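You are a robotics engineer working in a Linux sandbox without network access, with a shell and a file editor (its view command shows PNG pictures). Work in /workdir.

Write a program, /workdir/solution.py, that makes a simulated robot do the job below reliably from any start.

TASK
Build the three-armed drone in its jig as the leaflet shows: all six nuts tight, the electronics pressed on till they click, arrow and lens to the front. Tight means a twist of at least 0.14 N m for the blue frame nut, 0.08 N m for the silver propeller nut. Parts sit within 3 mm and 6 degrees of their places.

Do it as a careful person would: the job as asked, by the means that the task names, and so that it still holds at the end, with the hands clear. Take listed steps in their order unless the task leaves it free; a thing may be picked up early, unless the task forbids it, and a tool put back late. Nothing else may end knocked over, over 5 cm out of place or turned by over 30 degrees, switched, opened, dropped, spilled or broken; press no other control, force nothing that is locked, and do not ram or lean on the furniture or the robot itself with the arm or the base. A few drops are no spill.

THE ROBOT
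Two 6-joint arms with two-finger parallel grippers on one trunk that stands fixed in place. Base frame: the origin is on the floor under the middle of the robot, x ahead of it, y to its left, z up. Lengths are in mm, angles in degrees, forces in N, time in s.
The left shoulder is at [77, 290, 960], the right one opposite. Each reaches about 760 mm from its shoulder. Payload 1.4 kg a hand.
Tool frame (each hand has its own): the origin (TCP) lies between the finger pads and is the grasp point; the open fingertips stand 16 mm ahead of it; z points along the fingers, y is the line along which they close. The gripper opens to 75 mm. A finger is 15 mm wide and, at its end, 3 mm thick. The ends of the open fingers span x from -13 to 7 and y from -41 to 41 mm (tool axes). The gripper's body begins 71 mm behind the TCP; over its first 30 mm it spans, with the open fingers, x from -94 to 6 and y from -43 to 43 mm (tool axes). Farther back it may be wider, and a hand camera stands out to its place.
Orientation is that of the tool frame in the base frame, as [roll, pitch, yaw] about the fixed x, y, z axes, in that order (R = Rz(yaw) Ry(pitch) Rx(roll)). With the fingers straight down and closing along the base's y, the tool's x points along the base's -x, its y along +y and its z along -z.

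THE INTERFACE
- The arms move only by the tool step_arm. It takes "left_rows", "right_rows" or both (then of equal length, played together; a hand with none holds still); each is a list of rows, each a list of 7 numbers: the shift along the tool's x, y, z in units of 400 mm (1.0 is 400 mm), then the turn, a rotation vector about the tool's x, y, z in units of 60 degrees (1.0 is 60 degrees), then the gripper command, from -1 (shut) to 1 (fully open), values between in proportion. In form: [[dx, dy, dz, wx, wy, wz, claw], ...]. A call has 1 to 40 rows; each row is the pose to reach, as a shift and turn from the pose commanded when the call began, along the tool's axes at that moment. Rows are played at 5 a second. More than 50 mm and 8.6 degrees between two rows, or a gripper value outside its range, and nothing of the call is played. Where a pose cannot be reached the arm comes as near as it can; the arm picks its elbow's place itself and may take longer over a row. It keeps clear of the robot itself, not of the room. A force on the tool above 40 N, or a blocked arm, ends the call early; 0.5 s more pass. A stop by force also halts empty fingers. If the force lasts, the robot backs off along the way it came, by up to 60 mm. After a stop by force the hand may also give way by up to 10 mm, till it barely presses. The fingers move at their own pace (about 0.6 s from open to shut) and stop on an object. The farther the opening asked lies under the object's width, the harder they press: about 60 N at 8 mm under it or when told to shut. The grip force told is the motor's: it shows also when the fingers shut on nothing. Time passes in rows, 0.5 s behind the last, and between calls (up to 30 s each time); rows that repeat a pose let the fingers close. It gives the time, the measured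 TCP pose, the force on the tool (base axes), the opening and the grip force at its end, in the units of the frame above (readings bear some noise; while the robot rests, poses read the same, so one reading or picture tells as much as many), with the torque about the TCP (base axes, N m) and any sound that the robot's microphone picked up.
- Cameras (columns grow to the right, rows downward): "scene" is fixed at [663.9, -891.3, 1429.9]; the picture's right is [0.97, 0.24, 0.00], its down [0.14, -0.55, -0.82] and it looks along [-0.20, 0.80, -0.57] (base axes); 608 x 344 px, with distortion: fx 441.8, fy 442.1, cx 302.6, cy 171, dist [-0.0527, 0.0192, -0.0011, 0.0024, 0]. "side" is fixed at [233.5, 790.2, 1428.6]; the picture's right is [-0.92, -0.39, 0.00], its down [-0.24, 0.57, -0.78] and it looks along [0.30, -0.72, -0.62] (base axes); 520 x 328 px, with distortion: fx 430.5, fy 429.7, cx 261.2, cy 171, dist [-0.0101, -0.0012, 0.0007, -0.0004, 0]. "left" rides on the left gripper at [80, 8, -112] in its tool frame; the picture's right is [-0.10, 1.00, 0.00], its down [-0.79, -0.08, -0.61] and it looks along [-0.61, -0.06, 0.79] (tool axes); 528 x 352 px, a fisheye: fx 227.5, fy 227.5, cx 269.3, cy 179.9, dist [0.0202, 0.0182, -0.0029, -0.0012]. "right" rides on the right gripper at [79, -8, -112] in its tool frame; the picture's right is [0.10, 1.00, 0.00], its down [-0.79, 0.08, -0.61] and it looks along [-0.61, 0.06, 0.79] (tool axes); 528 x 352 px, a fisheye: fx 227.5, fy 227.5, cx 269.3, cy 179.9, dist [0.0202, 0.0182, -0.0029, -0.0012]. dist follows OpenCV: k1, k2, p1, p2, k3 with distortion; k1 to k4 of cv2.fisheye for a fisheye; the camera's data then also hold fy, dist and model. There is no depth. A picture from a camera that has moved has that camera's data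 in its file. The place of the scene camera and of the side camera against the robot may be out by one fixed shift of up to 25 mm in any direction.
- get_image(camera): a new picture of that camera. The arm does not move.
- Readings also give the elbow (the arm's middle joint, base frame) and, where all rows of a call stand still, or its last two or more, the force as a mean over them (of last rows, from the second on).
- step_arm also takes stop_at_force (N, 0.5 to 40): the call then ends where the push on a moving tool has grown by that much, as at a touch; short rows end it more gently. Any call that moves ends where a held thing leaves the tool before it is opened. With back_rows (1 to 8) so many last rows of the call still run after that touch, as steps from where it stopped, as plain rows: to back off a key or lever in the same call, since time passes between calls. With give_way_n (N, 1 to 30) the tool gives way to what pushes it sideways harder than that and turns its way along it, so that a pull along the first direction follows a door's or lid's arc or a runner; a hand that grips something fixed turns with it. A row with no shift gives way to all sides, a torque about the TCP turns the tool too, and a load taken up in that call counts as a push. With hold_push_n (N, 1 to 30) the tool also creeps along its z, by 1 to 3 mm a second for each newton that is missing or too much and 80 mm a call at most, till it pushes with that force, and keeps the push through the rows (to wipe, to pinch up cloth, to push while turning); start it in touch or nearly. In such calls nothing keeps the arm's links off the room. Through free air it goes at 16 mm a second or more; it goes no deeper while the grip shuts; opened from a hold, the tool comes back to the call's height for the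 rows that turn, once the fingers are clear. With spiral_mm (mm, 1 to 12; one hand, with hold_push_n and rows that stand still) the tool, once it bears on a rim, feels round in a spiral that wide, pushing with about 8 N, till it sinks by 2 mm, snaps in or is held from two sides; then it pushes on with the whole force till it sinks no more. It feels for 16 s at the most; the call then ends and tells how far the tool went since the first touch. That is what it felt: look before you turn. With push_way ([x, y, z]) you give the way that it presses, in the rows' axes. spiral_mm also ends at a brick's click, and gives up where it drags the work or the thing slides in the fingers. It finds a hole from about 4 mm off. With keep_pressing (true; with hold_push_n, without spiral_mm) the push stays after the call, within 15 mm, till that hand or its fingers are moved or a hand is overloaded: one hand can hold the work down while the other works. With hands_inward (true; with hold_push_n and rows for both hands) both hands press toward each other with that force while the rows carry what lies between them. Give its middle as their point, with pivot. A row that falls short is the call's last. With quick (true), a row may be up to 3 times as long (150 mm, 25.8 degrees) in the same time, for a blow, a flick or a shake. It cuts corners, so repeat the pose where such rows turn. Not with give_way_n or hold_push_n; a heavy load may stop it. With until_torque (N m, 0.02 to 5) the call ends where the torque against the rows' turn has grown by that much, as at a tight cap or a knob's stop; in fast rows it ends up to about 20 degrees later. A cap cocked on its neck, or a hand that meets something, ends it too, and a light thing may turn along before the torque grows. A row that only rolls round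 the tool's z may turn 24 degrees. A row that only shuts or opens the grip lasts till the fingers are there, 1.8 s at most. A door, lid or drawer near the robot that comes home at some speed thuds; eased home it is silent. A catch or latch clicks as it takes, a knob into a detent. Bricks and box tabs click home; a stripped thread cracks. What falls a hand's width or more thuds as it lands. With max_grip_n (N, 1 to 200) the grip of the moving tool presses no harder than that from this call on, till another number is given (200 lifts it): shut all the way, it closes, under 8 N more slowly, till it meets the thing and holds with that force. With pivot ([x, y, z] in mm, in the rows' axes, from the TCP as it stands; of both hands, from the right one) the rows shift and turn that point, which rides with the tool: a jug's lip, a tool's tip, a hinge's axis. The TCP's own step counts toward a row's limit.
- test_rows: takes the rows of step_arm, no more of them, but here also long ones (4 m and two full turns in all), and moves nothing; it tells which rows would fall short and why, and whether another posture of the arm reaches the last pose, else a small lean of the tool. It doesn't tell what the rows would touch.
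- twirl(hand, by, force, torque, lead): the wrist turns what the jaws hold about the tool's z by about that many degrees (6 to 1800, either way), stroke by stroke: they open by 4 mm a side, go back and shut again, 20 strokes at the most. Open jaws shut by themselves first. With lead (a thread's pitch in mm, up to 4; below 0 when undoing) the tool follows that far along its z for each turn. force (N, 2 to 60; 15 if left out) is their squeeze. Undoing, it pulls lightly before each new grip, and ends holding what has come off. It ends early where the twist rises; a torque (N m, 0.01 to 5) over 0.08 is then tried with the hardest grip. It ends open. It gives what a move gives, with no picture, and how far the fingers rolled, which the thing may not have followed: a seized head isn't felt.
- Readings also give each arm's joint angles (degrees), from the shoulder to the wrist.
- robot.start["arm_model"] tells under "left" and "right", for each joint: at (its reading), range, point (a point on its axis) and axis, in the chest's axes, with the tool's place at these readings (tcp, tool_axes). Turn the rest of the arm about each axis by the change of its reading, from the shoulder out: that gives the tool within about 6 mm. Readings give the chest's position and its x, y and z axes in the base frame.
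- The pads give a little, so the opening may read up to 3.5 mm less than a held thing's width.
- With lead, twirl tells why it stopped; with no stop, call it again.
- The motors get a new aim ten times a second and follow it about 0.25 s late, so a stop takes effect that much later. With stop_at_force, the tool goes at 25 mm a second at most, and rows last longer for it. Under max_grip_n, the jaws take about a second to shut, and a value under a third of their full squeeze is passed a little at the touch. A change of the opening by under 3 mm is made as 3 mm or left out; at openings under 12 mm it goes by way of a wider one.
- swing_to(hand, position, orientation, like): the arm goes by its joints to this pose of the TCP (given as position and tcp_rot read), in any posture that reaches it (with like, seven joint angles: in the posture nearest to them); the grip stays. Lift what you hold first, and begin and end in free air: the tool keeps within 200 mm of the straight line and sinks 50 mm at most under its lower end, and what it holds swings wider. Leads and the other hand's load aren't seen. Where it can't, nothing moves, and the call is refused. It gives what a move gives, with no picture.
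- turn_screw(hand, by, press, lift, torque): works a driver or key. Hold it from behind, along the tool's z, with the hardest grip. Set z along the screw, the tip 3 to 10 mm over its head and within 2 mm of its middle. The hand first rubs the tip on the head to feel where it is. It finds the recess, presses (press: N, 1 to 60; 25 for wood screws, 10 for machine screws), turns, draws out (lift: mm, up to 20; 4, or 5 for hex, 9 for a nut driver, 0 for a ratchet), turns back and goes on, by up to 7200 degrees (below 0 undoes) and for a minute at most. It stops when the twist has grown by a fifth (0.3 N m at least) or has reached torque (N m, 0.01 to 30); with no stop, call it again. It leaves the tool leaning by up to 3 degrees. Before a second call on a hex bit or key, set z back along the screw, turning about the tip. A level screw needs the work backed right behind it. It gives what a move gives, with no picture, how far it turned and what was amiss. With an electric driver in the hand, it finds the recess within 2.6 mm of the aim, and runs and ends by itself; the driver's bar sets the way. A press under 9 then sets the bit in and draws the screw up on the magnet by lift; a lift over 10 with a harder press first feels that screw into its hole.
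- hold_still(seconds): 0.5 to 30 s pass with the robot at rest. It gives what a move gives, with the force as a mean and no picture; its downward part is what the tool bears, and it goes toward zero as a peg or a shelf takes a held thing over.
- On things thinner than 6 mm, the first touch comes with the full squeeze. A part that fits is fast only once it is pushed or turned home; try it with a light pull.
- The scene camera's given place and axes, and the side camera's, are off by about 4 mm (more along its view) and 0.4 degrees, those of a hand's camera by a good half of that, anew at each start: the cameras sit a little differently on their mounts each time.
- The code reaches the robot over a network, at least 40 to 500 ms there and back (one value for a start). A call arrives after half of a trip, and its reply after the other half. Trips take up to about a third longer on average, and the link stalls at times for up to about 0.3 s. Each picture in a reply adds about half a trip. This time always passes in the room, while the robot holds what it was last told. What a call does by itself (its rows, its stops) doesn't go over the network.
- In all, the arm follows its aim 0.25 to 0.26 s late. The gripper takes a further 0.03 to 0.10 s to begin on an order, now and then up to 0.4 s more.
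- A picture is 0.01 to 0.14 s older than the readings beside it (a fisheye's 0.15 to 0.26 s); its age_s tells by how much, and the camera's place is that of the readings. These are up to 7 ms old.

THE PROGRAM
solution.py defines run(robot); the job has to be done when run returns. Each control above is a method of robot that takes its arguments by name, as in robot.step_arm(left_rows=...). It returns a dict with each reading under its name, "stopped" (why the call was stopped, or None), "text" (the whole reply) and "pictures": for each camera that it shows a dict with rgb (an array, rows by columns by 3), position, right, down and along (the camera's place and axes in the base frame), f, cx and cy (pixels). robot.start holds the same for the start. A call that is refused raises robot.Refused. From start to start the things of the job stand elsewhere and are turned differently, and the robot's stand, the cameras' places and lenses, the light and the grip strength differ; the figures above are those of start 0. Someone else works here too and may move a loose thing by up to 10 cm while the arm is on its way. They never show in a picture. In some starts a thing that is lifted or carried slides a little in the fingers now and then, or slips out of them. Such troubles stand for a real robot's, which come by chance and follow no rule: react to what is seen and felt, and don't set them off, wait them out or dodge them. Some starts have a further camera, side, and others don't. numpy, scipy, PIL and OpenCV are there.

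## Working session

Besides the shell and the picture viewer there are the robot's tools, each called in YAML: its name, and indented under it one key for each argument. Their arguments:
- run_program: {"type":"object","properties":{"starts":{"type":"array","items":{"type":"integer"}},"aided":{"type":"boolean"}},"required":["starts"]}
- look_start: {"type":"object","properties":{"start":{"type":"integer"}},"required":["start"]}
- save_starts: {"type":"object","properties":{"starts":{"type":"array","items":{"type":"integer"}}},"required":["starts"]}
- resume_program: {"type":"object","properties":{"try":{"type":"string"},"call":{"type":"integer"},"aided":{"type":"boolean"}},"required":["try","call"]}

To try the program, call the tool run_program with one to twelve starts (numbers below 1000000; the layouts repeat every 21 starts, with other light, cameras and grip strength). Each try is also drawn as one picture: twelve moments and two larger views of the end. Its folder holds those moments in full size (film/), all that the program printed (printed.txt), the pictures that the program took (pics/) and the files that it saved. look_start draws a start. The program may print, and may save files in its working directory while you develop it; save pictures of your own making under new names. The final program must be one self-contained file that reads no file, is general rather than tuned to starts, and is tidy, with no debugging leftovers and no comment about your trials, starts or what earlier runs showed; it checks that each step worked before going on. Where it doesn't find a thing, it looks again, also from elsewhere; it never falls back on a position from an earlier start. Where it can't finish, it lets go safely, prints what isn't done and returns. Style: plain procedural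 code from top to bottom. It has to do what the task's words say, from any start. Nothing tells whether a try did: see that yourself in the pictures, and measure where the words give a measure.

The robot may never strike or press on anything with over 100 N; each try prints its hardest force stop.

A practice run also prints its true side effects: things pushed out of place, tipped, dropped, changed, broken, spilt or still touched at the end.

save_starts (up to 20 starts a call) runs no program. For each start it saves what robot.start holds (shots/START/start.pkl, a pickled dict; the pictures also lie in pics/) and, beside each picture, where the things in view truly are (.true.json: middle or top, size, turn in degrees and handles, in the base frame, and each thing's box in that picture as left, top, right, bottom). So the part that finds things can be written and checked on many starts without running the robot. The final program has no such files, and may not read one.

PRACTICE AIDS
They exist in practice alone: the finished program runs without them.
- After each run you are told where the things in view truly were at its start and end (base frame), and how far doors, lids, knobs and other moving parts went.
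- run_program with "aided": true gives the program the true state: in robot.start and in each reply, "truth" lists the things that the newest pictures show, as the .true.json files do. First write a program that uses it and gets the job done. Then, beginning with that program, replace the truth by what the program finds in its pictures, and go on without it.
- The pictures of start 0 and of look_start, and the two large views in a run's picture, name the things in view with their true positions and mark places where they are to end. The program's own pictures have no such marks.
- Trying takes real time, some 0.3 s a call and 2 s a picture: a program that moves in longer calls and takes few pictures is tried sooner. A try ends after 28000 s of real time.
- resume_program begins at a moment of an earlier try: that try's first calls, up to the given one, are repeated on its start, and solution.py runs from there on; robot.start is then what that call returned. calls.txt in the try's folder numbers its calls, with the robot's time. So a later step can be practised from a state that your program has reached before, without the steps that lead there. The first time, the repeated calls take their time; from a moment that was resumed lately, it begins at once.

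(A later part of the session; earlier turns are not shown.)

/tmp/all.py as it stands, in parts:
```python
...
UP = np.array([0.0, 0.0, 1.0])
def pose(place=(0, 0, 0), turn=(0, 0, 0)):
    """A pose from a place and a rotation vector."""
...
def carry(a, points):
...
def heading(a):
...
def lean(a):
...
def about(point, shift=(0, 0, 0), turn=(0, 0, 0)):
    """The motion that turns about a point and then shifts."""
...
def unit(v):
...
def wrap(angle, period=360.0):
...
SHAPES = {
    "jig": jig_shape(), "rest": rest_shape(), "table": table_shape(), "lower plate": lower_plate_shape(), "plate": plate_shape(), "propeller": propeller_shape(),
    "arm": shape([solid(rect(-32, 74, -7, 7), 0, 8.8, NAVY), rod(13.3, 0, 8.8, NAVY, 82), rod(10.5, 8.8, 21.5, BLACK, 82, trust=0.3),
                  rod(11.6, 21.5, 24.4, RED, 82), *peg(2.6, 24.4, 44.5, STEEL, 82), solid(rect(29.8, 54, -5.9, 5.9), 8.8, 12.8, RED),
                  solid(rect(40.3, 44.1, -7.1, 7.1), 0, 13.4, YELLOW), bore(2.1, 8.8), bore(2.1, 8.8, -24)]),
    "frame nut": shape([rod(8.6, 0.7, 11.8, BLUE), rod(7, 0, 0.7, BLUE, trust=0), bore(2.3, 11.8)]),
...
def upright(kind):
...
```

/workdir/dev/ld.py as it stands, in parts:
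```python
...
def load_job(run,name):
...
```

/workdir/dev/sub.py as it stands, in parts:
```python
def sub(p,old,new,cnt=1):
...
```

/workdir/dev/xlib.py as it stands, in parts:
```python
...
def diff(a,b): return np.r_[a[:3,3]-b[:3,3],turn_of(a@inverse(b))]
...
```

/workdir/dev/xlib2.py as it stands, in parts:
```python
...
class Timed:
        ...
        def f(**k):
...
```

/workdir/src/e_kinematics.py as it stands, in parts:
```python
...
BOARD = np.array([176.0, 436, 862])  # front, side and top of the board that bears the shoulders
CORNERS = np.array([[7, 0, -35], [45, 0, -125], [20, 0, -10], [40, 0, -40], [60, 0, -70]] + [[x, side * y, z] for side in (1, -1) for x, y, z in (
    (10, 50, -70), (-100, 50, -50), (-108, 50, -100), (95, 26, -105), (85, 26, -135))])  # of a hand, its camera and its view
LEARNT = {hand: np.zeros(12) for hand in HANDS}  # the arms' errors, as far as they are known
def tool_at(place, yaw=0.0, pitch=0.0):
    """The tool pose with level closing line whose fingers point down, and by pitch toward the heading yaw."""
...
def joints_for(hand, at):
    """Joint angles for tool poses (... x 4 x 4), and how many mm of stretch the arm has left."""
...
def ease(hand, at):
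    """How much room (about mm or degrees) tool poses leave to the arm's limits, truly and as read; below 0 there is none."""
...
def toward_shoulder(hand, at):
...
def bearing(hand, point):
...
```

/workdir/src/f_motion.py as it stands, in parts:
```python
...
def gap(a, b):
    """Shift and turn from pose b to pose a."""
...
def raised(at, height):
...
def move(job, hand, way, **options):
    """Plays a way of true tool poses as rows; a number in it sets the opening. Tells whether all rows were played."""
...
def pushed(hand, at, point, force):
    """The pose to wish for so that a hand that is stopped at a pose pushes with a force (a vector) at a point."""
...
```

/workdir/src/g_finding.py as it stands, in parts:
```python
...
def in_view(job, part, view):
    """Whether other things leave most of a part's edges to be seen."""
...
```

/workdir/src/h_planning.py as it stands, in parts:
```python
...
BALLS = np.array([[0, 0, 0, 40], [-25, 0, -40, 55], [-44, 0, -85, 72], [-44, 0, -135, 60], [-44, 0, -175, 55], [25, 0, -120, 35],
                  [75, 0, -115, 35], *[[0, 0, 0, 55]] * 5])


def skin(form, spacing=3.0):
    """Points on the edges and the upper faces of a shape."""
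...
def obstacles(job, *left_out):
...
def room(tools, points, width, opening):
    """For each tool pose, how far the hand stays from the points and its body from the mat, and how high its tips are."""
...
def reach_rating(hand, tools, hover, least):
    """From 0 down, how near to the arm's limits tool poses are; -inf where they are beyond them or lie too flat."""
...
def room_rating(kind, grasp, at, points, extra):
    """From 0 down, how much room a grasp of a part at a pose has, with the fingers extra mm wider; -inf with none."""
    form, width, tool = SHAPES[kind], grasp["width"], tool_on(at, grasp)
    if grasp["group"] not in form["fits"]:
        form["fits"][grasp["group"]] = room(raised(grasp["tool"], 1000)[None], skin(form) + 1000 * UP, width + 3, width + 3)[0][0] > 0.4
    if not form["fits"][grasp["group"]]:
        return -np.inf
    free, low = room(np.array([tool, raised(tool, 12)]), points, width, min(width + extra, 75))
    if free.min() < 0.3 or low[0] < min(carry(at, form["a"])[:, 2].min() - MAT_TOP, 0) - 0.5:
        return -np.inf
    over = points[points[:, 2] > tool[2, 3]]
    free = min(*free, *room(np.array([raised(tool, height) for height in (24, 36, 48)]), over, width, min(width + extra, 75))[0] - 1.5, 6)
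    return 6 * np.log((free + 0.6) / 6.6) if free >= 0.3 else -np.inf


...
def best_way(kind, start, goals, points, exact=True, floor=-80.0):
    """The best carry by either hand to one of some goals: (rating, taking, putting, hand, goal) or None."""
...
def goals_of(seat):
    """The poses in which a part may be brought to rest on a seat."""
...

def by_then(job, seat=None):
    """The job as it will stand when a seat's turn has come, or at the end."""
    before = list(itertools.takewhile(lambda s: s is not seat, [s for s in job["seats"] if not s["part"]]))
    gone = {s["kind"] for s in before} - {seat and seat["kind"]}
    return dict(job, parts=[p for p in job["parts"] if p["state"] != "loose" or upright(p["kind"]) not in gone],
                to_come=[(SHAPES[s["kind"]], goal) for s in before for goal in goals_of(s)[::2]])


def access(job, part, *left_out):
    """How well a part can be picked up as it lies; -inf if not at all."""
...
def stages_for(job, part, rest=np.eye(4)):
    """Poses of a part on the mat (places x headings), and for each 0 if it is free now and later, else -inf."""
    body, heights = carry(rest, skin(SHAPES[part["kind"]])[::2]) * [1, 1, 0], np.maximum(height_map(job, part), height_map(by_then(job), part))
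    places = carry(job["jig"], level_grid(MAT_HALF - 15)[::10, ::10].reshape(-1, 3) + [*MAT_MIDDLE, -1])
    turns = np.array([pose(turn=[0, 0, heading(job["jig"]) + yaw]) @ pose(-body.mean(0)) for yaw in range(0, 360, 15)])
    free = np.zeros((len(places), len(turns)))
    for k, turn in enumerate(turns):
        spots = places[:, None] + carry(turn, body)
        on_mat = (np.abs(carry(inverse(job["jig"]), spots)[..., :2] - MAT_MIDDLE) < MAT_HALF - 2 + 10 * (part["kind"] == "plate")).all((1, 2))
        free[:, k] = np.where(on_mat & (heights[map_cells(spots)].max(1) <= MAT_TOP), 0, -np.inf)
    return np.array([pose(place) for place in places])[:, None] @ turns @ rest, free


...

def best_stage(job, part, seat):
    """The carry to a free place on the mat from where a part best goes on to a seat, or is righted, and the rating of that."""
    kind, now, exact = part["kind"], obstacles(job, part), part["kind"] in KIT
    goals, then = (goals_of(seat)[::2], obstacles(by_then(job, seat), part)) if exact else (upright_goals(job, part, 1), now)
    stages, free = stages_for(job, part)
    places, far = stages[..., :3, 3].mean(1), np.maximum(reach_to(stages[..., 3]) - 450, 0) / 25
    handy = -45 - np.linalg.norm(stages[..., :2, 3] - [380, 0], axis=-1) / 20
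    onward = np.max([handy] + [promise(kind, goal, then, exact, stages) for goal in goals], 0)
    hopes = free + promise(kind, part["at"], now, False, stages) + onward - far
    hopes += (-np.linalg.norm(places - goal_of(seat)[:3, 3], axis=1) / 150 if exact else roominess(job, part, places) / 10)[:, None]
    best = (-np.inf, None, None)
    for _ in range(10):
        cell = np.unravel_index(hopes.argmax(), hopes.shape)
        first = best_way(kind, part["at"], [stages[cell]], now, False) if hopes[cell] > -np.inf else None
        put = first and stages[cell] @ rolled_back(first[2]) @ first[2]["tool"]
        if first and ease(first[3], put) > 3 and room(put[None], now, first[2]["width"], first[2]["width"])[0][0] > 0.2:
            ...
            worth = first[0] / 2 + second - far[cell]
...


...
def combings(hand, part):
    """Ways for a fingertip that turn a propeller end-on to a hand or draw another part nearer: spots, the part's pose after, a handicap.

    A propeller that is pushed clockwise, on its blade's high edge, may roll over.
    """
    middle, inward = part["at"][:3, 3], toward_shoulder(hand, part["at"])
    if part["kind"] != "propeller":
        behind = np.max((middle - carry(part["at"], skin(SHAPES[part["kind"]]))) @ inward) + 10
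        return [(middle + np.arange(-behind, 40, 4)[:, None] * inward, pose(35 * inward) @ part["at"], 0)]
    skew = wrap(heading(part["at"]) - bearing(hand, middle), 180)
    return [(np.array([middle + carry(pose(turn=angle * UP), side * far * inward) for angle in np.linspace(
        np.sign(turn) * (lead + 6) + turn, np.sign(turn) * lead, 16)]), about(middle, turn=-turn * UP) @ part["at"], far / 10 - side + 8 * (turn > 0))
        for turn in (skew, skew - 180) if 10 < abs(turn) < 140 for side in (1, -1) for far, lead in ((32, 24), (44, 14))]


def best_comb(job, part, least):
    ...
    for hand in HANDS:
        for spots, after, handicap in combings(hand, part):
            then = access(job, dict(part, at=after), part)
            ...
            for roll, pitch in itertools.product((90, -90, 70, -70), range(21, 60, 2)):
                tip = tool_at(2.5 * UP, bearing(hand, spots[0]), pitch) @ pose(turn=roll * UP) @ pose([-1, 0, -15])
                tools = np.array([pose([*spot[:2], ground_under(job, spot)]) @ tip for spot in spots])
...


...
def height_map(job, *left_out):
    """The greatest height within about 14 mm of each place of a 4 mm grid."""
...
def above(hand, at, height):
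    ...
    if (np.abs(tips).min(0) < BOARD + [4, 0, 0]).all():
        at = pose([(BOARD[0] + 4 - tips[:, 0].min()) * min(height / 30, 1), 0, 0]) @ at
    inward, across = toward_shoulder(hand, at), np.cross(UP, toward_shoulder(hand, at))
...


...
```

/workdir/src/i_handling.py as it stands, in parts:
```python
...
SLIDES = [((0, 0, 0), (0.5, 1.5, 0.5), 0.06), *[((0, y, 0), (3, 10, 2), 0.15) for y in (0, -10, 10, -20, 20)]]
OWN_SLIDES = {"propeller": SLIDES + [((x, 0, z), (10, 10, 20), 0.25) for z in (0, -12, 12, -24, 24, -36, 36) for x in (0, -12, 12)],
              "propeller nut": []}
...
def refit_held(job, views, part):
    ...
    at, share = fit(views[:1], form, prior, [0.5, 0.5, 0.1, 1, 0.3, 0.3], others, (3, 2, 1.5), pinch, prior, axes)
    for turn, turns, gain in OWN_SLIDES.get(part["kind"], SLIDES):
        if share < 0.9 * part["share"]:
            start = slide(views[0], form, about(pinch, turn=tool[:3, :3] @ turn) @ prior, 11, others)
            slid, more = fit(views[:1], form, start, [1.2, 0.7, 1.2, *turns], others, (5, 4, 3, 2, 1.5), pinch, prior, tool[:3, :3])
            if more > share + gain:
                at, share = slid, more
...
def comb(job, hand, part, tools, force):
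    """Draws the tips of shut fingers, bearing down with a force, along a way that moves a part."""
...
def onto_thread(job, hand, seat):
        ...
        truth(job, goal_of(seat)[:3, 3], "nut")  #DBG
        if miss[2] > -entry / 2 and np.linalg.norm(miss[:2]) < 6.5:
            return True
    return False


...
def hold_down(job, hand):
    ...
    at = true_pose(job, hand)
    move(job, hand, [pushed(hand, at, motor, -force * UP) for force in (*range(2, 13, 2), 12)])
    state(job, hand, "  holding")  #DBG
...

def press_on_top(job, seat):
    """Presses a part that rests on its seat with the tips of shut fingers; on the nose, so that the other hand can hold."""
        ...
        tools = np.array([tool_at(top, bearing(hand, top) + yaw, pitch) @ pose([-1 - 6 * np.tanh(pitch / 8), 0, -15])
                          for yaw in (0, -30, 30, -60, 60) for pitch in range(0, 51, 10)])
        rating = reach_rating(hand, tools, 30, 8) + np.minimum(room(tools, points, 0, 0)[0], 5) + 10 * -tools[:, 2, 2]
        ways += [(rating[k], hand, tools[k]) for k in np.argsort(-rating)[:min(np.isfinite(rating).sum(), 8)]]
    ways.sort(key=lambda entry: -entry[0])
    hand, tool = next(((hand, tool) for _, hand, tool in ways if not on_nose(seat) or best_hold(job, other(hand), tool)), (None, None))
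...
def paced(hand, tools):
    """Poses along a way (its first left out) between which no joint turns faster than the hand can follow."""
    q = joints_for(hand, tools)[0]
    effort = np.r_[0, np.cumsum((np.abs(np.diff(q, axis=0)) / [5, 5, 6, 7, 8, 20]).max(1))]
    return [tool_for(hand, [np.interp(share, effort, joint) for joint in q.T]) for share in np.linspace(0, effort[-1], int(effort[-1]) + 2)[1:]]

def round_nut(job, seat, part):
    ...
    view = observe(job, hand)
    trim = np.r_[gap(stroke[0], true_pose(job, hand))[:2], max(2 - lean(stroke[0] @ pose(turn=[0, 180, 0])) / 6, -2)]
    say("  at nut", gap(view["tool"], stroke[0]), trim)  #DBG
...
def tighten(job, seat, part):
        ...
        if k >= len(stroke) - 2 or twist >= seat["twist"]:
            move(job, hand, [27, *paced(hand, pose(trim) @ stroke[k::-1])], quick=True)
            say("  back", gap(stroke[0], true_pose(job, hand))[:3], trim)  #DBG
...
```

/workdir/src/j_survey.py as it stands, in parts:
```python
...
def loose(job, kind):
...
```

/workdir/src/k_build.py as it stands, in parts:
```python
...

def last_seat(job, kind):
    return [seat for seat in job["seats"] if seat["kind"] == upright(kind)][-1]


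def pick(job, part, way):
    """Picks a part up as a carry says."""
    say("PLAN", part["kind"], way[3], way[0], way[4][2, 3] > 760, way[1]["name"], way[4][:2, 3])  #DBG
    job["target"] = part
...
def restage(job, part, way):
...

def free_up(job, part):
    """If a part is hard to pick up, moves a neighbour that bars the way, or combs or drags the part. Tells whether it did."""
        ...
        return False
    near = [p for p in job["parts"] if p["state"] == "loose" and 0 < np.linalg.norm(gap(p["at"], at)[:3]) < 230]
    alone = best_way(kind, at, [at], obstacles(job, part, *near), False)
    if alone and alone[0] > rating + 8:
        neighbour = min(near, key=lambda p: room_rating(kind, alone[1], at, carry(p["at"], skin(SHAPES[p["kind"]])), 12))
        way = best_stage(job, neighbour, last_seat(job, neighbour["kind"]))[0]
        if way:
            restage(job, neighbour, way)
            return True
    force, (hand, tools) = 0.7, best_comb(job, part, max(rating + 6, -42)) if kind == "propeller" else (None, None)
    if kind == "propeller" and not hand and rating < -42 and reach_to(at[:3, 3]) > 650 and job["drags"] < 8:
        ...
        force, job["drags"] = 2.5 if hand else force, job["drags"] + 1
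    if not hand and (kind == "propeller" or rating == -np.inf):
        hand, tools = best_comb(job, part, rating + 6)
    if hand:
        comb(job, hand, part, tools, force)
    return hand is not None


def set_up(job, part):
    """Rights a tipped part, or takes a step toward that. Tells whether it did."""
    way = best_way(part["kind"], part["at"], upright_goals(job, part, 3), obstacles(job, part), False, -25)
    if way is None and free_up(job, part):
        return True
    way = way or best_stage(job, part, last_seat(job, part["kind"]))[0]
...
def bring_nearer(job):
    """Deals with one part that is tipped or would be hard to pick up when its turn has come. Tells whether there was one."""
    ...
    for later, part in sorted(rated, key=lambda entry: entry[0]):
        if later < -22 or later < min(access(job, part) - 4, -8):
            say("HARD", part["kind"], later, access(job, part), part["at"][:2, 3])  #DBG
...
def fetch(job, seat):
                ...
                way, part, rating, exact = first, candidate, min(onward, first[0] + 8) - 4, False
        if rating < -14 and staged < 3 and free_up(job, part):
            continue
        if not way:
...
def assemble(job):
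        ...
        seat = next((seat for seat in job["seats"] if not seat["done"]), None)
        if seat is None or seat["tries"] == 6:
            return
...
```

```bash
cd /workdir; cat dev/sub.py; cat dev/ld.py | head -60; cat > /tmp/e1.py <<'EOF'
exec(open('/workdir/dev/sub.py').read())
# 1 line of sight
sub('h_planning.py','''    over = points[points[:, 2] > tool[2, 3]]
    free = min(*free, *room(np.array([raised(tool, height) for height in (24, 36, 48)]), over, width, min(width + extra, 75))[0] - 1.5, 6)
    return 6 * np.log((free + 0.6) / 6.6) if free >= 0.3 else -np.inf
''','''    over = points[(points[:, 2] > tool[2, 3]) & (np.linalg.norm(points - tool[:3, 3], axis=1) < 300)]
    free = min(*free, *room(np.array([raised(tool, height) for height in (24, 36, 48)]), over, width, min(width + extra, 75))[0] - 1.5, 6)
    blind = (np.linalg.norm(over[:, None] - carry(tool, SIGHT_LINE), axis=-1) < 15).any()
    return 6 * np.log((free + 0.6) / 6.6) - 7 * blind if free >= 0.3 else -np.inf
''')
sub('h_planning.py','''[75, 0, -115, 35], *[[0, 0, 0, 55]] * 5])
''','''[75, 0, -115, 35], *[[0, 0, 0, 55]] * 5])
SIGHT_LINE = np.linspace([80, 0, -112], [24, 0, -27], 8)  # from a hand's camera toward its fingertips
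''')
sub('h_planning.py','''with the fingers extra mm wider; -inf with none."""''','''with the fingers extra mm wider, and view; -inf with none."""''')
sub('i_handling.py','''    for turn, turns, gain in OWN_SLIDES.get(part["kind"], SLIDES):
''','''    for turn, turns, gain in OWN_SLIDES.get(part["kind"], SLIDES) * in_view(job, dict(part, at=prior), views[0]):
''')
sub('i_handling.py','if more > share + gain:','if more > max(share + gain, 0.35):')
# 4
sub('i_handling.py','''        if miss[2] > -entry / 2 and np.linalg.norm(miss[:2]) < 6.5:
            return True
''','''        if miss[2] > -entry / 2 and np.linalg.norm(miss[:2]) < 6.5:
            return True
        home = pose(0.3 * miss[:3] * [1, 1, 0]) @ home
''')
# 5
sub('i_handling.py','''    q = joints_for(hand, tools)[0]
    effort = np.r_[0, np.cumsum((np.abs(np.diff(q, axis=0)) / [5, 5, 6, 7, 8, 20]).max(1))]
''','''    q, pace = joints_for(hand, tools)[0], [5, 5, 6, 7, 8, 20] / (1 + np.array([0, 1, 1, 1, 0, 0]) * (180 - lean(tools[0])) / 40)
    effort = np.r_[0, np.cumsum((np.abs(np.diff(q, axis=0)) / pace).max(1))]
''')
sub('i_handling.py','''move(job, hand, [27, *paced(hand, pose(trim) @ stroke[k::-1])], quick=True)''','''move(job, hand, [27, *paced(hand, pose(trim) @ stroke[k::-1]), 27], quick=True)''')
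sub('i_handling.py','lean(stroke[0] @ pose(turn=[0, 180, 0])) / 6, -2)]','(180 - lean(stroke[0])) / 6, -2)]')
sub('k_build.py','seat["tries"] == 6','seat["tries"] == 10')
# 8
sub('k_build.py','later < min(access(job, part) - 4, -8)','later < min(access(job, part) - 5, -2)')
# 3
sub('i_handling.py','for force in (*range(2, 13, 2), 12)','for force in (2, 4, 6, 8, 8)')
sub('i_handling.py','''                          for yaw in (0, -30, 30, -60, 60) for pitch in range(0, 51, 10)])
        rating = reach_rating(hand, tools, 30, 8) + np.minimum(room(tools, points, 0, 0)[0], 5) + 10 * -tools[:, 2, 2]
        ways += [(rating[k], hand, tools[k]) for k in np.argsort(-rating)[:min(np.isfinite(rating).sum(), 8)]]
''','''                          for yaw in range(-105, 106, 15) for pitch in range(0, 51, 10)])
        tools = tools[(reach_rating(hand, tools, 30, 8) > -np.inf) & (room(tools, points, 0, 0)[0] > 1)]
        rating = reach_rating(hand, tools, 30, 8) + np.minimum(room(tools, points, 0, 0)[0], 5) + 10 * -tools[:, 2, 2]
        ways += [(value - max(give(hand, tool, top) - 110, 0), hand, tool) for value, tool in zip(rating, tools)]
''')
sub('i_handling.py','''def press_on_top(job, seat):''','''def give(hand, tool, point):
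    """How far the command has to lead a hand to press with 20 N. The robot takes a long lead for a blocked arm."""
    return np.linalg.norm(gap(pushed(hand, tool, point, -20 * UP), tool)[:3])


def press_on_top(job, seat):''')
EOF
python /tmp/e1.py; grep -n "def in_view" -A5 src/g_finding.py
```

```text
def sub(p,old,new,cnt=1):
    p='/workdir/src/'+p; s=open(p).read(); assert old in s,(p,old); open(p,'w').write(s.replace(old,new) if cnt==0 else s.replace(old,new,cnt))
def cut(p,a,b,new):
    p='/workdir/src/'+p; s=open(p).read(); i=s.index(a); j=s.index(b,i) if b else len(s); open(p,'w').write(s[:i]+new+s[j:])
import glob,sys,pickle,json
sys.path.insert(0,'/workdir/dev')
for _f in sorted(glob.glob('/workdir/src/*.py')):
    exec(compile(open(_f).read(),_f,'exec'))
def sheet(ims,cols,path,scale=1):
    ims=[np.clip(i,0,255).astype(np.uint8) for i in ims]
    ims=[cv2.resize(i,None,fx=scale,fy=scale,interpolation=cv2.INTER_CUBIC) if scale!=1 else i for i in ims]
    H=max(i.shape[0] for i in ims);W=max(i.shape[1] for i in ims)
    rows=(len(ims)+cols-1)//cols
    out=np.zeros((rows*H,cols*W,3),np.uint8)
    for k,i in enumerate(ims):
        out[k//cols*H:k//cols*H+i.shape[0],k%cols*W:k%cols*W+i.shape[1]]=i
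        cv2.putText(out,str(k),(k%cols*W+3,k//cols*H+14),0,0.5,(255,255,0),1)
    cv2.imwrite(path,out[:,:,::-1])
def overlay(view,bodies,centre=None,size=(200,150),z=3,others=(),gain=1.0):
    c=view['c'] if centre is None else project(view,np.array(centre,float))
    o=c-np.array(size)/2
    M=np.array([[z,0,-o[0]*z],[0,z,-o[1]*z]],float)
    im=np.clip(cv2.warpAffine(view['rgb']*gain,M,(int(size[0]*z),int(size[1]*z)),flags=cv2.INTER_CUBIC),0,255).astype(np.uint8).copy()
    for k,(f,a) in enumerate(bodies):
        e=outline(view,f,a,list(others)+[b for j,b in enumerate(bodies) if j!=k],spacing=max(1.0,4/z),most=3000)
        for p in e['pixels']:
            q=(p-o)*z
            if 0<=q[0]<im.shape[1]-1 and 0<=q[1]<im.shape[0]-1: im[int(round(q[1])),int(round(q[0]))]=(0,255,0)
    return im
def orthov(view,at,w,h,res):
    u,v=np.meshgrid(np.arange(-w/2,w/2,res),np.arange(h/2,-h/2,-res))
    X=carry(at,np.stack([u,v,0*u],-1))
    return cv2.remap(view['rgb'],np.float32(project(view,X)),None,cv2.INTER_CUBIC)
np.set_printoptions(suppress=True,precision=2,linewidth=200)
def say(*a): print(*[round(float(x),2) if isinstance(x,(float,np.floating)) else x for x in a],flush=True)
def load_pic(path):
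    p=json.load(open(path[:-4]+'.json')); p['rgb']=cv2.imread(path)[:,:,::-1].copy(); return p
_NM={}
def load_view(job,path,width,start=0):
    h='left' if 'left' in path else 'right'
    if (start,h) not in _NM:
        st=pickle.load(open(f'/workdir/shots/{start}/start.pkl','rb')); j={k:{} for k in HANDS}; take_readings0(j,st)
        _NM[start,h]=inverse(j[h]['read'])@make_view(st['pictures'][h])['at']
    p=load_pic(path); job[h].update(read=make_view(p)['at']@inverse(_NM[start,h]),width=width)
    return snap(job,h,p)
_x=open('/workdir/dev/xlib2.py').read(); exec(_x[_x.index('NAMES='):_x.index('def dump')])
exec(_x[_x.index('def index_of'):_x.index('def finish')])
def cal_survey(s):
    import os
    f=f'/tmp/cal{s}.pkl'
    if os.path.exists(f): return pickle.load(open(f,'rb'))
    D=pickle.load(open(f'/workdir/runs/022_start{s}/survey.pkl','rb'))
    class R: start=D['start']
    job=begin(R); true=pickle.load(open('/workdir/dev/SS.pkl','rb'))[s][0]; del job['robot']
    at=pose([6,-5,0])@true@pose(turn=[0,0,3]); job['model'][:3]=at[0,3],at[1,3],heading(at); set_jig(job,at); V=[]
    for k,r in enumerate(D['views']):
        job[r['hand']].update(read=r['read'],width=r['width']); v=snap(job,r['hand'],r['picture']); anchor(job,v,k%10<3); set_jig(job,jig_pose(job['model'])); V.append(v)
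    for v in V: place_view(job,v,job['jig']@v['seen'] if v['seen'] is not None else true_pose(job,v['hand'],v['read']))
    pickle.dump((job,V,dict(truth=D['truth'])),open(f,'wb')); return job,V,D
def truth(*a): pass
def pic_at(run,call):
    import re
    run='/workdir/runs/'+run
    calls=[int(re.match(r'\s*(\d+)',l).group(1)) for l in open(run+'/calls.txt') if 'get_image' in l]
111:def in_view(job, part, view):
112-    """Whether other things leave most of a part's edges to be seen."""
113-    seen, whole = (len(outline(view, SHAPES[part["kind"]], part["at"], others)["edge"]) for others in (bodies(job, part), ()))
114-    return seen > 0.5 * whole
115-
116-
```

```bash
cd /workdir; cat > /tmp/e2.py <<'EOF'
exec(open('/workdir/dev/sub.py').read())
sub('e_kinematics.py','''    (10, 50, -70), (-100, 50, -50),''','''    (10, 50, -70), (-35, 48, -50), (-100, 50, -50),''')
sub('h_planning.py','* min(height / 30, 1), 0, 0]) @ at','* np.clip((height - 25) / 20, 0, 1), 0, 0]) @ at')
sub('h_planning.py','''    """Ways for a fingertip that turn a propeller end-on to a hand or draw another part nearer: spots, the part's pose after, a handicap.

    A propeller that is pushed clockwise, on its blade's high edge, may roll over.
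    """
    middle, inward = part["at"][:3, 3], toward_shoulder(hand, part["at"])
    if part["kind"] != "propeller":
        behind = np.max((middle - carry(part["at"], skin(SHAPES[part["kind"]]))) @ inward) + 10
        return [(middle + np.arange(-behind, 40, 4)[:, None] * inward, pose(35 * inward) @ part["at"], 0)]
    skew = wrap(heading(part["at"]) - bearing(hand, middle), 180)
    return [(np.array([middle + carry(pose(turn=angle * UP), side * far * inward) for angle in np.linspace(
        np.sign(turn) * (lead + 6) + turn, np.sign(turn) * lead, 16)]), about(middle, turn=-turn * UP) @ part["at"], far / 10 - side + 8 * (turn > 0))
        for turn in (skew, skew - 180) if 10 < abs(turn) < 140 for side in (1, -1) for far, lead in ((32, 24), (44, 14))]
''','''    """Ways for a fingertip that turn a propeller end-on to a hand, or draw another part nearer or out from under the board.

    Each has its spots, the hand's heading, the part's pose after, and a handicap.
    A propeller that is pushed clockwise, on its blade's high edge, may roll over.
    """
    middle, inward, ways = part["at"][:3, 3], toward_shoulder(hand, part["at"]), []
    if part["kind"] != "propeller":
        for yaw in (180, 150, 210, 120, 240) if middle[0] < BOARD[0] + 60 else [bearing(hand, middle)]:
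            drawn = carry(pose(turn=yaw * UP), [-1, 0, 0])
            behind = np.max((middle - carry(part["at"], skin(SHAPES[part["kind"]]))) @ drawn) + 10
            ways.append((middle + np.arange(-behind, 40, 4)[:, None] * drawn, yaw, pose(35 * drawn) @ part["at"], 0))
        return ways
    skew = wrap(heading(part["at"]) - bearing(hand, middle), 180)
    for turn, side, (far, lead) in itertools.product((skew, skew - 180), (1, -1), ((32, 24), (44, 14))):
        if 10 < abs(turn) < 140:
            angles = np.linspace(np.sign(turn) * (lead + 6) + turn, np.sign(turn) * lead, 16)
            spots = np.array([middle + carry(pose(turn=angle * UP), side * far * inward) for angle in angles])
            ways.append((spots, bearing(hand, spots[0]), about(middle, turn=-turn * UP) @ part["at"], far / 10 - side + 8 * (turn > 0)))
    return ways
''')
sub('h_planning.py','for spots, after, handicap in combings(hand, part):','for spots, yaw, after, handicap in combings(hand, part):')
sub('h_planning.py','tip = tool_at(2.5 * UP, bearing(hand, spots[0]), pitch)','tip = tool_at(2.5 * UP, yaw, pitch)')
# 7
sub('h_planning.py','''    body, heights = carry(rest, skin(SHAPES[part["kind"]])[::2]) * [1, 1, 0], np.maximum(height_map(job, part), height_map(by_then(job), part))
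''','''    body = carry(rest, skin(SHAPES[part["kind"]])[::2]) * [1, 1, 0]
    heights = np.maximum(height_map(job, part), height_map(by_then(job, last_seat(job, part["kind"])), part))
''')
sub('h_planning.py','MAT_HALF - 2 + 10 * (part["kind"] == "plate")','MAT_HALF - 2 + 30 * (part["kind"] == "plate")')
sub('h_planning.py','''def by_then(job, seat=None):
    """The job as it will stand when a seat's turn has come, or at the end."""
''','''def last_seat(job, kind):
    return [seat for seat in job["seats"] if seat["kind"] == upright(kind)][-1]


def by_then(job, seat):
    """The job as it will stand when a seat's turn has come."""
''')
sub('h_planning.py','- {seat and seat["kind"]}','- {seat["kind"]}')
sub('k_build.py','''def last_seat(job, kind):
    return [seat for seat in job["seats"] if seat["kind"] == upright(kind)][-1]


''','')
sub('h_planning.py','def best_stage(job, part, seat):','def best_stage(job, part, seat, shunned=(0, 0, 0)):')
sub('h_planning.py','''    best = (-np.inf, None, None)
    for _ in range(10):
''','''    hopes[np.linalg.norm(places - shunned, axis=1) < 130], best = -np.inf, (-np.inf, None, None)
    for _ in range(10):
''')
sub('k_build.py','''def free_up(job, part):''','''def move_away(job, parts, place):
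    """Takes the first of some parts for which there is a way to a spot far from a place. Tells whether there was one."""
    for part in parts:
        way = best_stage(job, part, last_seat(job, part["kind"]), place)[0]
        if way:
            restage(job, part, way)
            return True
    return False


def neighbours(job, part, at, within):
    """The other loose parts that come near to a part at a pose, the nearest first."""
    body = KDTree(carry(at, skin(SHAPES[part["kind"]]))[:, :2])
    others = [p for p in job["parts"] if p["state"] == "loose" and p is not part]
    far = np.array([body.query(carry(p["at"], skin(SHAPES[p["kind"]]))[:, :2])[0].min() for p in others])
    return [others[k] for k in np.argsort(far) if far[k] < within]


def free_up(job, part):''')
sub('k_build.py','''    near = [p for p in job["parts"] if p["state"] == "loose" and 0 < np.linalg.norm(gap(p["at"], at)[:3]) < 230]
''','''    near = neighbours(job, part, at, 160)
''')
sub('k_build.py','''        neighbour = min(near, key=lambda p: room_rating(kind, alone[1], at, carry(p["at"], skin(SHAPES[p["kind"]])), 12))
        way = best_stage(job, neighbour, last_seat(job, neighbour["kind"]))[0]
        if way:
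            restage(job, neighbour, way)
            return True
''','''        worst = min(near, key=lambda p: room_rating(kind, alone[1], at, carry(p["at"], skin(SHAPES[p["kind"]])), 12))
        if move_away(job, [worst], at[:3, 3]):
            return True
''')
sub('k_build.py','''        comb(job, hand, part, tools, force)
    return hand is not None
''','''        comb(job, hand, part, tools, force)
    return hand is not None or rating == -np.inf and move_away(job, neighbours(job, part, at, 100), at[:3, 3])


def clear_stage(job, part, seat):
    """Takes a loose part off the place where another one would best be set down on its way. Tells whether it did."""
    way = best_stage(dict(job, parts=[p for p in job["parts"] if p["state"] != "loose"]), part, seat)[0]
    return way is not None and move_away(job, neighbours(job, part, way[4], 60), way[4][:3, 3])
''')
sub('k_build.py','''        if rating < -14 and staged < 3 and free_up(job, part):
''','''        if rating < -14 and staged < 3 and free_up(job, part) or not way and clear_stage(job, part, seat):
''')
EOF
python /tmp/e2.py; sed -n 60,200p dev/ld.py; ls runs/051_start50/*.pkl runs/051_start80/*.pkl runs/051_start81/*.pkl
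```

```text
    calls=[int(re.match(r'\s*(\d+)',l).group(1)) for l in open(run+'/calls.txt') if 'get_image' in l]
    pics=sorted(glob.glob(run+'/pics/*.png'),key=lambda p:int(re.match(r'\d+',p.split('/')[-1]).group()))
    return pics[len(pics)-len(calls)+calls.index(call)]
def view_at(job,run,call,width):
    path=pic_at(run,call); h='left' if 'left' in path else 'right'; run='/workdir/runs/'+run
    p=load_pic(path); job[h].update(read=make_view(p)['at']@inverse(NOMINAL[h]),width=width)
    return snap(job,h,p)
def take_readings0(j,st): j["clicks"]=0; take_readings(j,dict(st,text=""))
def _nom():
    st=pickle.load(open('/workdir/shots/0/start.pkl','rb')); j={k:{} for k in HANDS}; take_readings0(j,st)
    return {h:inverse(j[h]['read'])@make_view(st['pictures'][h])['at'] for h in HANDS}
NOMINAL=_nom()
def use_start(s):
    st=pickle.load(open(f'/workdir/shots/{s%21}/start.pkl','rb')); j={k:{} for k in HANDS}; take_readings0(j,st)
    NOMINAL.update({h:inverse(j[h]['read'])@make_view(st['pictures'][h])['at'] for h in HANDS})
def calls_of(run):
    import re
    return [int(re.match(r'\s*(\d+)',l).group(1)) for l in open('/workdir/runs/'+run+'/calls.txt') if 'get_image' in l]
def load_job(run,name):
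    job=pickle.load(open(f'/workdir/runs/{run}/{name}.pkl','rb')); job['robot']=type('R',(),dict(n=0)); job.setdefault('to_come',[])
    s=int(run.split('start')[1])
    if s<21: use_start(s)
    return upgrade(job) if 'seats' in job else job
def lastdump(run,pat,call):
    f=[(int(x[:-4].split('_')[-1]),x.split('/')[-1][:-4]) for x in glob.glob(f'/workdir/runs/{run}/{pat}*.pkl')]
    return max(x for x in f if x[0]<=call)[1]
def pair(run,call):
    job=load_job(run,lastdump(run,'held',call)); h=[h for h in HANDS if job[h]['held']][0]
    return job,h,[view_at(job,run,call-1,job[h]['width']),view_at(job,run,call,75)]
def shift_of(run,call):
    """my call count minus calls.txt's (run 039 counted refused calls)"""
    T=[(int(l.split()[0]),float(l.split()[1])) for l in open(f'/workdir/runs/{run}/calls.txt') if l.split()[0].isdigit()]
    best=0
    for l in open(f'/workdir/runs/{run}/log.txt'):
        w=l.split()
        if l.startswith('DUMP held') and int(w[2])<=call:
            n,t=int(w[2]),float(w[4]); best=n-min(T,key=lambda e:abs(e[1]-t-0.5)+0.001*abs(e[0]-n))[0]
    return best
def pair(run,call):
    job=load_job(run,lastdump(run,'held',call)); h=[h for h in HANDS if job[h]['held']][0]; C=calls_of(run)
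    call=next(c for c in range(call,call-8,-1) if c in C and c-1 in C and h in pic_at(run,c-1) and other(h) in pic_at(run,c)) if not shift_of(run,call) else min((c for c in C if c-1 in C),key=lambda c:abs(c-call+shift_of(run,call)) if abs(c-call)<12 else 99)
    return job,h,[view_at(job,run,call-1,job[h]['width']),view_at(job,run,call,75)]
runs/051_start50/held0_97.pkl
runs/051_start50/held1_131.pkl
runs/051_start50/held2_164.pkl
runs/051_start50/held2_182.pkl
runs/051_start50/held3_210.pkl
runs/051_start50/held4_246.pkl
runs/051_start50/held5_313.pkl
runs/051_start50/rest4_260.pkl
runs/051_start50/rest5_332.pkl
runs/051_start50/seat0_73.pkl
runs/051_start50/seat1_121.pkl
runs/051_start50/seat2_152.pkl
runs/051_start50/seat3_200.pkl
runs/051_start50/seat4_234.pkl
runs/051_start50/seat5_304.pkl
runs/051_start50/seat6_374.pkl
runs/051_start80/held0_268.pkl
runs/051_start80/held1_293.pkl
runs/051_start80/held2_350.pkl
runs/051_start80/seat0_243.pkl
runs/051_start80/seat1_283.pkl
runs/051_start80/seat2_314.pkl
runs/051_start80/seat3_374.pkl
runs/051_start81/held0_239.pkl
runs/051_start81/held10_776.pkl
runs/051_start81/held11_829.pkl
runs/051_start81/held12_992.pkl
runs/051_start81/held13_1027.pkl
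runs/051_start81/held14_1055.pkl
runs/051_start81/held15_1165.pkl
runs/051_start81/held16_1191.pkl
runs/051_start81/held17_1253.pkl
runs/051_start81/held18_1312.pkl
runs/051_start81/held1_264.pkl
runs/051_start81/held2_292.pkl
runs/051_start81/held3_336.pkl
runs/051_start81/held4_370.pkl
runs/051_start81/held5_438.pkl
runs/051_start81/held6_504.pkl
runs/051_start81/held7_575.pkl
runs/051_start81/held8_630.pkl
runs/051_start81/held9_669.pkl
runs/051_start81/rest16_1203.pkl
runs/051_start81/rest17_1264.pkl
runs/051_start81/rest18_1328.pkl
runs/051_start81/rest4_386.pkl
runs/051_start81/rest5_450.pkl
runs/051_start81/rest6_518.pkl
runs/051_start81/seat0_202.pkl
runs/051_start81/seat10_765.pkl
runs/051_start81/seat11_820.pkl
runs/051_start81/seat12_981.pkl
runs/051_start81/seat13_1013.pkl
runs/051_start81/seat14_1045.pkl
runs/051_start81/seat15_1112.pkl
runs/051_start81/seat16_1182.pkl
runs/051_start81/seat17_1242.pkl
runs/051_start81/seat18_1303.pkl
runs/051_start81/seat1_254.pkl
runs/051_start81/seat2_282.pkl
runs/051_start81/seat3_310.pkl
runs/051_start81/seat4_360.pkl
runs/051_start81/seat5_429.pkl
runs/051_start81/seat6_493.pkl
runs/051_start81/seat7_564.pkl
runs/051_start81/seat8_601.pkl
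runs/051_start81/seat9_657.pkl
```

```bash
cd /workdir; cat > /tmp/t1.py <<'EOF'
exec(open('/workdir/dev/ld.py').read())
import time
class Did(Exception): pass
def restage(job,part,way): print('  RESTAGE',part['kind'],part['at'][:2,3],'->',way[4][:2,3],way[3],way[0],way[1]['name']); part['at']=way[4]
def comb(job,hand,part,tools,force): print('  COMB',hand,part['at'][:2,3],tools[0][:3,3],tools[-1][:3,3],180-lean(tools[0]), ease(hand,tools).min()); part['at']=pose(35*unit(tools[-1][:3,3]-tools[0][:3,3]))@part['at']
job=load_job('051_start50','seat0_73')
for p in job['parts']: print(p['kind'],p['at'][:3,3], access(job,p) if p['state']=='loose' else '')
for k in range(8):
    t=time.time(); r=bring_nearer(job); print(r,time.time()-t)
    if not r: break
print('L17')
job=load_job('051_start80','seat3_374'); seat=job['seats'][4]; seat['base']=job['parts'][0]
part=loose(job,'plate')[0]
t=time.time(); print(best_way('plate',part['at'],goals_of(seat),obstacles(job,part))); f,o=best_stage(job,part,seat); print(f and (f[0],f[3],f[4][:3,3]),o,time.time()-t)
print(clear_stage(job,part,seat))
print('L18')
import glob
for r in ('051_start81',):
    job=load_job(r,'seat0_202')
    for p in job['parts']: print(p['kind'],p['at'][:3,3], access(job,p) if p['state']=='loose' else '')
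EOF
python /tmp/t1.py; ls runs | tail -80 | tr '\n' ' '
```

```text
lower plate [388.79  70.46 743.  ] 
arm [ 466.37 -183.52  743.  ] 4.4
arm [ 535.36 -153.2   742.39] 3.127352942809186
arm [560.06 -74.02 742.38] -0.9199999999999999
propeller [389.99 -87.16 742.99] 3.4
propeller [697.56  41.61 741.38] -20.30953395592276
propeller [ 672.15 -186.92  741.84] -13.186187660641277
battery [397.41 267.85 741.98] 5.4
controller [431.22 195.81 742.32] 5.4
camera [256.56 125.57 742.08] -7.385908300450097
frame nut [302.52   2.63 742.01] 3.4
frame nut [258.67 -22.76 742.03] 5.4
receiver [512.51 251.61 742.07] 5.4
antenna [356.36 353.51 742.01] 5.4
GPS [554.99 190.38 742.24] 4.2
propeller nut [594.58 133.12 742.08] 1.2400000000000002
propeller nut [577.82  -7.46 742.11] 0.6000000000000005
frame nut [180.93 110.78 742.04] -20.019915442625187
plate [268.81 428.99 741.43] -1.4395054685881163
propeller nut [464.55 247.52 741.99] 5.4
HARD frame nut -inf -20.02 [180.93 110.78]
  RESTAGE frame nut [180.93 110.78] -> [377.87 221.42] right -11.789957721312593 (0, 165, 43, 2.5)
True 5.334820032119751
HARD propeller nut -6.94 0.6 [577.82  -7.46]
  RESTAGE propeller nut [577.82  -7.46] -> [264.17  23.73] right 0.8783319565839314 (0, 345, 31, 5.5)
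True 8.279475450515747
HARD frame nut -2.97 3.4 [302.52   2.63]
  RESTAGE frame nut [302.52   2.63] -> [377.69 164.85] left 3.4 (0, 195, 10, 5.5)
True 4.747293472290039
False 1.9236884117126465
L17
None
(np.float64(-5.124368148953468), 'left', array([396.25, -96.81, 742.  ])) -2.5598607748674476 2.850041151046753
  RESTAGE controller [385.71 151.82] -> [382.78 -68.86] left 5.4 (0, 0, 10, 7.5)
True
L18
lower plate [424.41 320.63 742.91] 
arm [434.78 100.86 742.45] 3.4
arm [601.7  207.44 743.06] 3.24
plate [115.13 511.95 745.59] 2.1699616152831176
propeller [659.03 275.87 741.35] -2.0599999999999996
battery [338.13 526.34 742.04] 5.4
controller [295.45 337.87 742.07] 5.328602444688444
frame nut [264.8  280.78 742.33] 2.0920779132697445
frame nut [333.13 185.07 742.11] 5.4
receiver [526.69 518.43 741.99] 2.2
antenna [258.52 575.87 742.01] 5.4
GPS [570.65 271.71 742.17] 4.2
frame nut [245.82 356.72 742.17] 0.8886218796989622
propeller nut [427.02 512.84 742.04] 5.4
propeller [396.26 595.4  743.89] 5.215281829160924
arm [428.59 439.26 742.67] 4.4
propeller [695.23  93.06 741.72] -13.39009192816248
propeller nut [397.47 456.66 742.  ] 5.4
camera [375.87 151.54 742.06] 5.4
propeller nut [385.1  497.08 741.99] 5.4
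040_start14 040_start4 040_start9 041_start14 042_start2 043_start10 043_start14 043_start17 043_start18 043_start2 043_start4 043_start5 043_start6 043_start8 043_start9 044_start2 044_start6 045_start10 045_start11 045_start12 045_start15 045_start16 045_start19 045_start27 045_start29 045_start3 045_start38 045_start39 045_start7 046_start10 046_start11 046_start12 046_start15 046_start16 046_start19 046_start27 046_start29 046_start3 046_start38 046_start39 046_start7 047_start38 047_start39 048_start27 048_start38 048_start39 049_start10 049_start15 049_start2 049_start27 049_start29 049_start38 049_start39 049_start4 049_start5 049_start59 049_start60 049_start9 050_start101 050_start102 050_start122 050_start123 050_start38 050_start39 050_start59 050_start60 050_start80 050_start81 051_start21 051_start22 051_start23 051_start25 051_start26 051_start30 051_start33 051_start34 051_start35 051_start50 051_start80 051_start81 
```

```bash
cd /workdir; grep -E "HARD|PLAN|SETBACK|COMB|HEARD|DUMP" runs/051_start50/log.txt | cut -c1-220 | head -30
```

```text
HEARD 32 71.8 ["left hand out of reach, approached as far as the arm can: row 7 (row 7: the arm would meet the robot's body; short by 6.0 mm and 0.0 degrees)"]
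HEARD 45 105.2 ["left hand out of reach, approached as far as the arm can: row 19 (row 19: the arm would meet the robot's body; short by 5.0 mm and 0.0 degrees)"]
HEARD 50 118.8 ["left hand out of reach, approached as far as the arm can: row 26 (row 26: the arm would meet the robot's body; short by 7.0 mm and 0.0 degrees)"]
HARD propeller nut -inf 2.2 [522.15  25.05]
PLAN propeller nut left 2.2 False (0, 255, 20, 5.5) [462.88 249.37]
DUMP seat0 73 t 175.3
PLAN arm right 1.69 True (0, 0, 10, 5.5) [357.73 101.63]
HEARD 82 196.8 ['stopped in row 6 (right hand): the held thing left the tool; the commanded pose is now the measured one']
SETBACK the arm slipped out of the fingers 84
PLAN arm right 1.67 True (0, 0, 10, 5.5) [357.64 101.4 ]
DUMP held0 97 t 221.0
DUMP seat1 121 t 260.5
PLAN arm right 2.3 True (1, 0, 0, 7.5) [419.78  38.96]
DUMP held1 131 t 282.7
DUMP seat2 152 t 313.6
PLAN arm left -5.11 True (0, 0, 46, 5.5) [434.32 115.64]
DUMP held2 164 t 336.9
HEARD 165 339.0 ['stopped in row 6 (left hand): the held thing left the tool; the commanded pose is now the measured one']
SETBACK the arm slipped out of the fingers 167
PLAN arm left -5.89 True (0, 0, 34, 4) [434.21 115.53]
DUMP held2 182 t 375.5
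DUMP seat3 200 t 407.1
PLAN plate left -1.75 True (0, 0, -10, 4) [389.2   70.23]
DUMP held3 210 t 429.1
HEARD 212 440.0 ['right hand out of reach, approached as far as the arm can: row 19 (row 19: the arm would meet the other arm; short by 16.0 mm and 3.0 degrees)']
HEARD 214 441.8 ['left hand out of reach, approached as far as the arm can: row 1 (row 1: the arm would meet the other arm; short by 7.0 mm and 0.0 degrees)']
DUMP seat4 234 t 464.6
PLAN frame nut left 5.4 True (0, 225, 0, 7.5) [358.54 102.18]
DUMP held4 246 t 490.3
DUMP rest4 260 t 519.8
```

```bash
cd /workdir; sed -n '/DUMP seat6/,$p' runs/051_start50/log.txt | grep -E "HARD|PLAN|SETBACK|COMB|HEARD|DUMP|take|miss" | cut -c1-220 | head -30; grep -E "HARD|PLAN frame|COMB|SETBACK" runs/0*_start{8,29}/log.txt | cut -c1-200 | tail -20
```

```text
DUMP seat6 374 t 820.0
PLAN frame nut left -8.77 False (0, 225, 48, 5.5) [377.69 164.85]
take frame nut left (0, 225, 48, 5.5) 0.77 [-2.    0.19  1.13 -0.39  0.95  0.37] [178.92 110.97 743.17]
HEARD 377 832.5 ["left hand out of reach, approached as far as the arm can: row 4 (row 4: the arm would meet the robot's body; short by 4.0 mm and 0.0 degrees)"]
  miss [-10.09   0.24 -13.85] 0.65 None 1.5
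HEARD 380 834.6 ["left hand out of reach, approached as far as the arm can: row 1 (row 1: the arm would meet the robot's body; short by 5.0 mm and 0.0 degrees)"]
  miss [-10.16   0.15 -13.87] 0.67 None 1.52
HEARD 383 836.6 ["left hand out of reach, approached as far as the arm can: row 1 (row 1: the arm would meet the robot's body; short by 9.0 mm and 0.0 degrees)"]
  miss [-10.33   0.37 -13.72] 0.69 None 1.5
HEARD 386 838.7 ["left hand out of reach, approached as far as the arm can: row 1 (row 1: the arm would meet the robot's body; short by 9.0 mm and 0.0 degrees)"]
  miss [-10.27   0.48 -13.51] 0.63 None 1.54
HEARD 389 840.8 ["left hand out of reach, approached as far as the arm can: row 1 (row 1: the arm would meet the robot's body; short by 8.0 mm and 0.0 degrees)"]
  miss [-10.24   0.56 -13.32] 0.71 None 1.65
HEARD 392 842.8 ["left hand out of reach, approached as far as the arm can: row 1 (row 1: the arm would meet the robot's body; short by 10.0 mm and 0.0 degrees)"]
  miss [-10.41   0.33 -12.88] 0.71 None 1.64
HEARD 395 844.9 ["left hand out of reach, approached as far as the arm can: row 1 (row 1: the arm would meet the robot's body; short by 9.0 mm and 0.0 degrees)"]
  miss [-10.31   0.51 -12.81] 0.73 None 1.89
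SETBACK the fingers do not get round the frame nut 397
HEARD 400 857.3 ['stops so far: 1', "stopped in row 32 (left hand): the arm was blocked (arm near the robot's body); the commanded pose is now the measured one"]
HEARD 401 858.2 ['stops so far: 1']
HEARD 402 859.1 ['stops so far: 1']
PLAN frame nut left -11.34 False (0, 225, 50, 5.5) [377.69 164.85]
HEARD 404 869.5 ["left hand out of reach, approached as far as the arm can: row 30 (row 30: the arm would meet the robot's body; short by 13.0 mm and 0.0 degrees)", 'stops so far: 1']
HEARD 405 870.4 ['stops so far: 1']
take frame nut left (0, 225, 50, 5.5) 0.76 [-1.87 -0.74  0.98 -0.64  0.43 -1.48] [179.02 110.52 743.07]
HEARD 407 872.4 ["left hand out of reach, approached as far as the arm can: row 4 (row 4: the arm would meet the robot's body; short by 4.0 mm and 0.0 degrees)", 'stops so far: 1']
HEARD 408 873.2 ['stops so far: 1']
  miss [-10.65  -0.7  -15.57] 0.64 None 1.57
HEARD 410 874.4 ["left hand out of reach, approached as far as the arm can: row 1 (row 1: the arm would meet the robot's body; short by 6.0 mm and 0.0 degrees)", 'stops so far: 1']
HEARD 411 875.3 ['stops so far: 1']
runs/043_start8/log.txt:SETBACK the frame nut is not where it was 134
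runs/043_start8/log.txt:HARD propeller nut -8.03 0.6 [579.46  -8.26]
runs/043_start8/log.txt:SETBACK the arm does not go onto its seat 298
runs/043_start8/log.txt:SETBACK the propeller is not where it was 408
runs/046_start29/log.txt:HARD propeller nut -inf 2.2 [523.42  25.27]
runs/046_start29/log.txt:HARD propeller nut -8.37 0.6 [579.64  -7.08]
runs/046_start29/log.txt:PLAN frame nut left 5.4 True (0, 225, 0, 7.5) [358.41 101.06]
runs/046_start29/log.txt:PLAN frame nut left 3.37 True (0, 180, 10, 5.5) [420.69  39.91]
runs/046_start29/log.txt:PLAN frame nut right -8.26 False (0, 135, 50, 5.5) [349.98 -61.35]
runs/046_start29/log.txt:SETBACK the fingers stop on something beside the frame nut 375
runs/046_start29/log.txt:PLAN frame nut right -11.34 False (0, 195, 50, 5.5) [349.98 -61.35]
runs/046_start29/log.txt:SETBACK the fingers stop on something beside the frame nut 390
runs/046_start29/log.txt:PLAN frame nut right -14.41 False (0, 135, 50, 5.5) [349.98 -61.35]
runs/046_start29/log.txt:SETBACK the fingers stop on something beside the frame nut 404
runs/046_start29/log.txt:PLAN frame nut left -17.5 False (0, 225, 50, 5.5) [378.26 164.93]
runs/046_start29/log.txt:SETBACK the fingers stop on something beside the frame nut 417
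runs/046_start29/log.txt:PLAN frame nut left -20.6 False (0, 225, 48, 5.5) [378.26 164.93]
runs/046_start29/log.txt:SETBACK the fingers stop on something beside the frame nut 430
runs/049_start29/log.txt:HARD propeller nut -inf 2.2 [523.53  25.34]
runs/049_start29/log.txt:HARD propeller nut -8.25 0.6 [579.75  -7.13]
```

```bash
cd /workdir; cat > /tmp/e3.py <<'EOF'
exec(open('/workdir/dev/sub.py').read())
sub('e_kinematics.py','''(-35, 48, -50), (-100, 50, -50),''','''(-35, 48, -50), (-55, 48, -50), (-75, 48, -50), (-100, 50, -50),''')
sub('k_build.py','(kind == "propeller" or rating == -np.inf)','(kind == "propeller" or rating < -30)')
sub('k_build.py','hand is not None or rating == -np.inf and move_away','hand is not None or rating < -30 and kind != "propeller" and move_away')
EOF
python /tmp/e3.py; python /tmp/t1.py 2>&1 | sed -n '18,34p'; cat > /tmp/t2.py <<'EOF'
exec(open('/workdir/dev/ld.py').read())
import glob
for f in sorted(glob.glob('/workdir/runs/04[39]_start*/open_*.pkl')+glob.glob('/workdir/runs/050_start*/open_*.pkl')):
    job=load_job(f.split('/')[-2],f.split('/')[-1][:-4])
    print(f.split('/')[-2],[(p['kind'],p['at'][:2,3].round().tolist(),round(access(job,p),1)) for p in job['parts'] if p['state']=='loose' and p['at'][0,3]<250])
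EOF
python /tmp/t2.py
```

```text
frame nut [180.93 110.78 742.04] -inf
plate [268.81 428.99 741.43] -1.4395054685881163
propeller nut [464.55 247.52 741.99] 5.4
HARD frame nut -inf -inf [180.93 110.78]
  RESTAGE camera [256.56 125.57] -> [324.41 -85.28] right -1.1795796040165927 (0, 0, 0, 7.5)
True 7.7040629386901855
HARD frame nut -inf -inf [180.93 110.78]
HARD propeller nut -6.94 0.6 [577.82  -7.46]
  RESTAGE propeller nut [577.82  -7.46] -> [264.17  23.73] right 0.8783319565839314 (0, 345, 31, 5.5)
True 10.863444328308105
HARD frame nut -inf -inf [180.93 110.78]
HARD frame nut -2.97 3.4 [302.52   2.63]
  RESTAGE frame nut [302.52   2.63] -> [377.69 164.85] left 3.4 (0, 195, 10, 5.5)
True 7.362205266952515
HARD frame nut -inf -inf [180.93 110.78]
False 4.381622552871704
L17
049_start10 []
049_start15 []
049_start2 []
049_start27 []
049_start29 [('frame nut', [182.0, 111.0], -inf)]
049_start38 []
049_start39 [('plate', [117.0, 513.0], np.float64(2.2)), ('frame nut', [246.0, 357.0], np.float64(0.1))]
049_start4 []
049_start5 []
049_start59 []
049_start60 [('plate', [116.0, 513.0], np.float64(2.2)), ('frame nut', [246.0, 358.0], np.float64(0.1))]
049_start9 []
```

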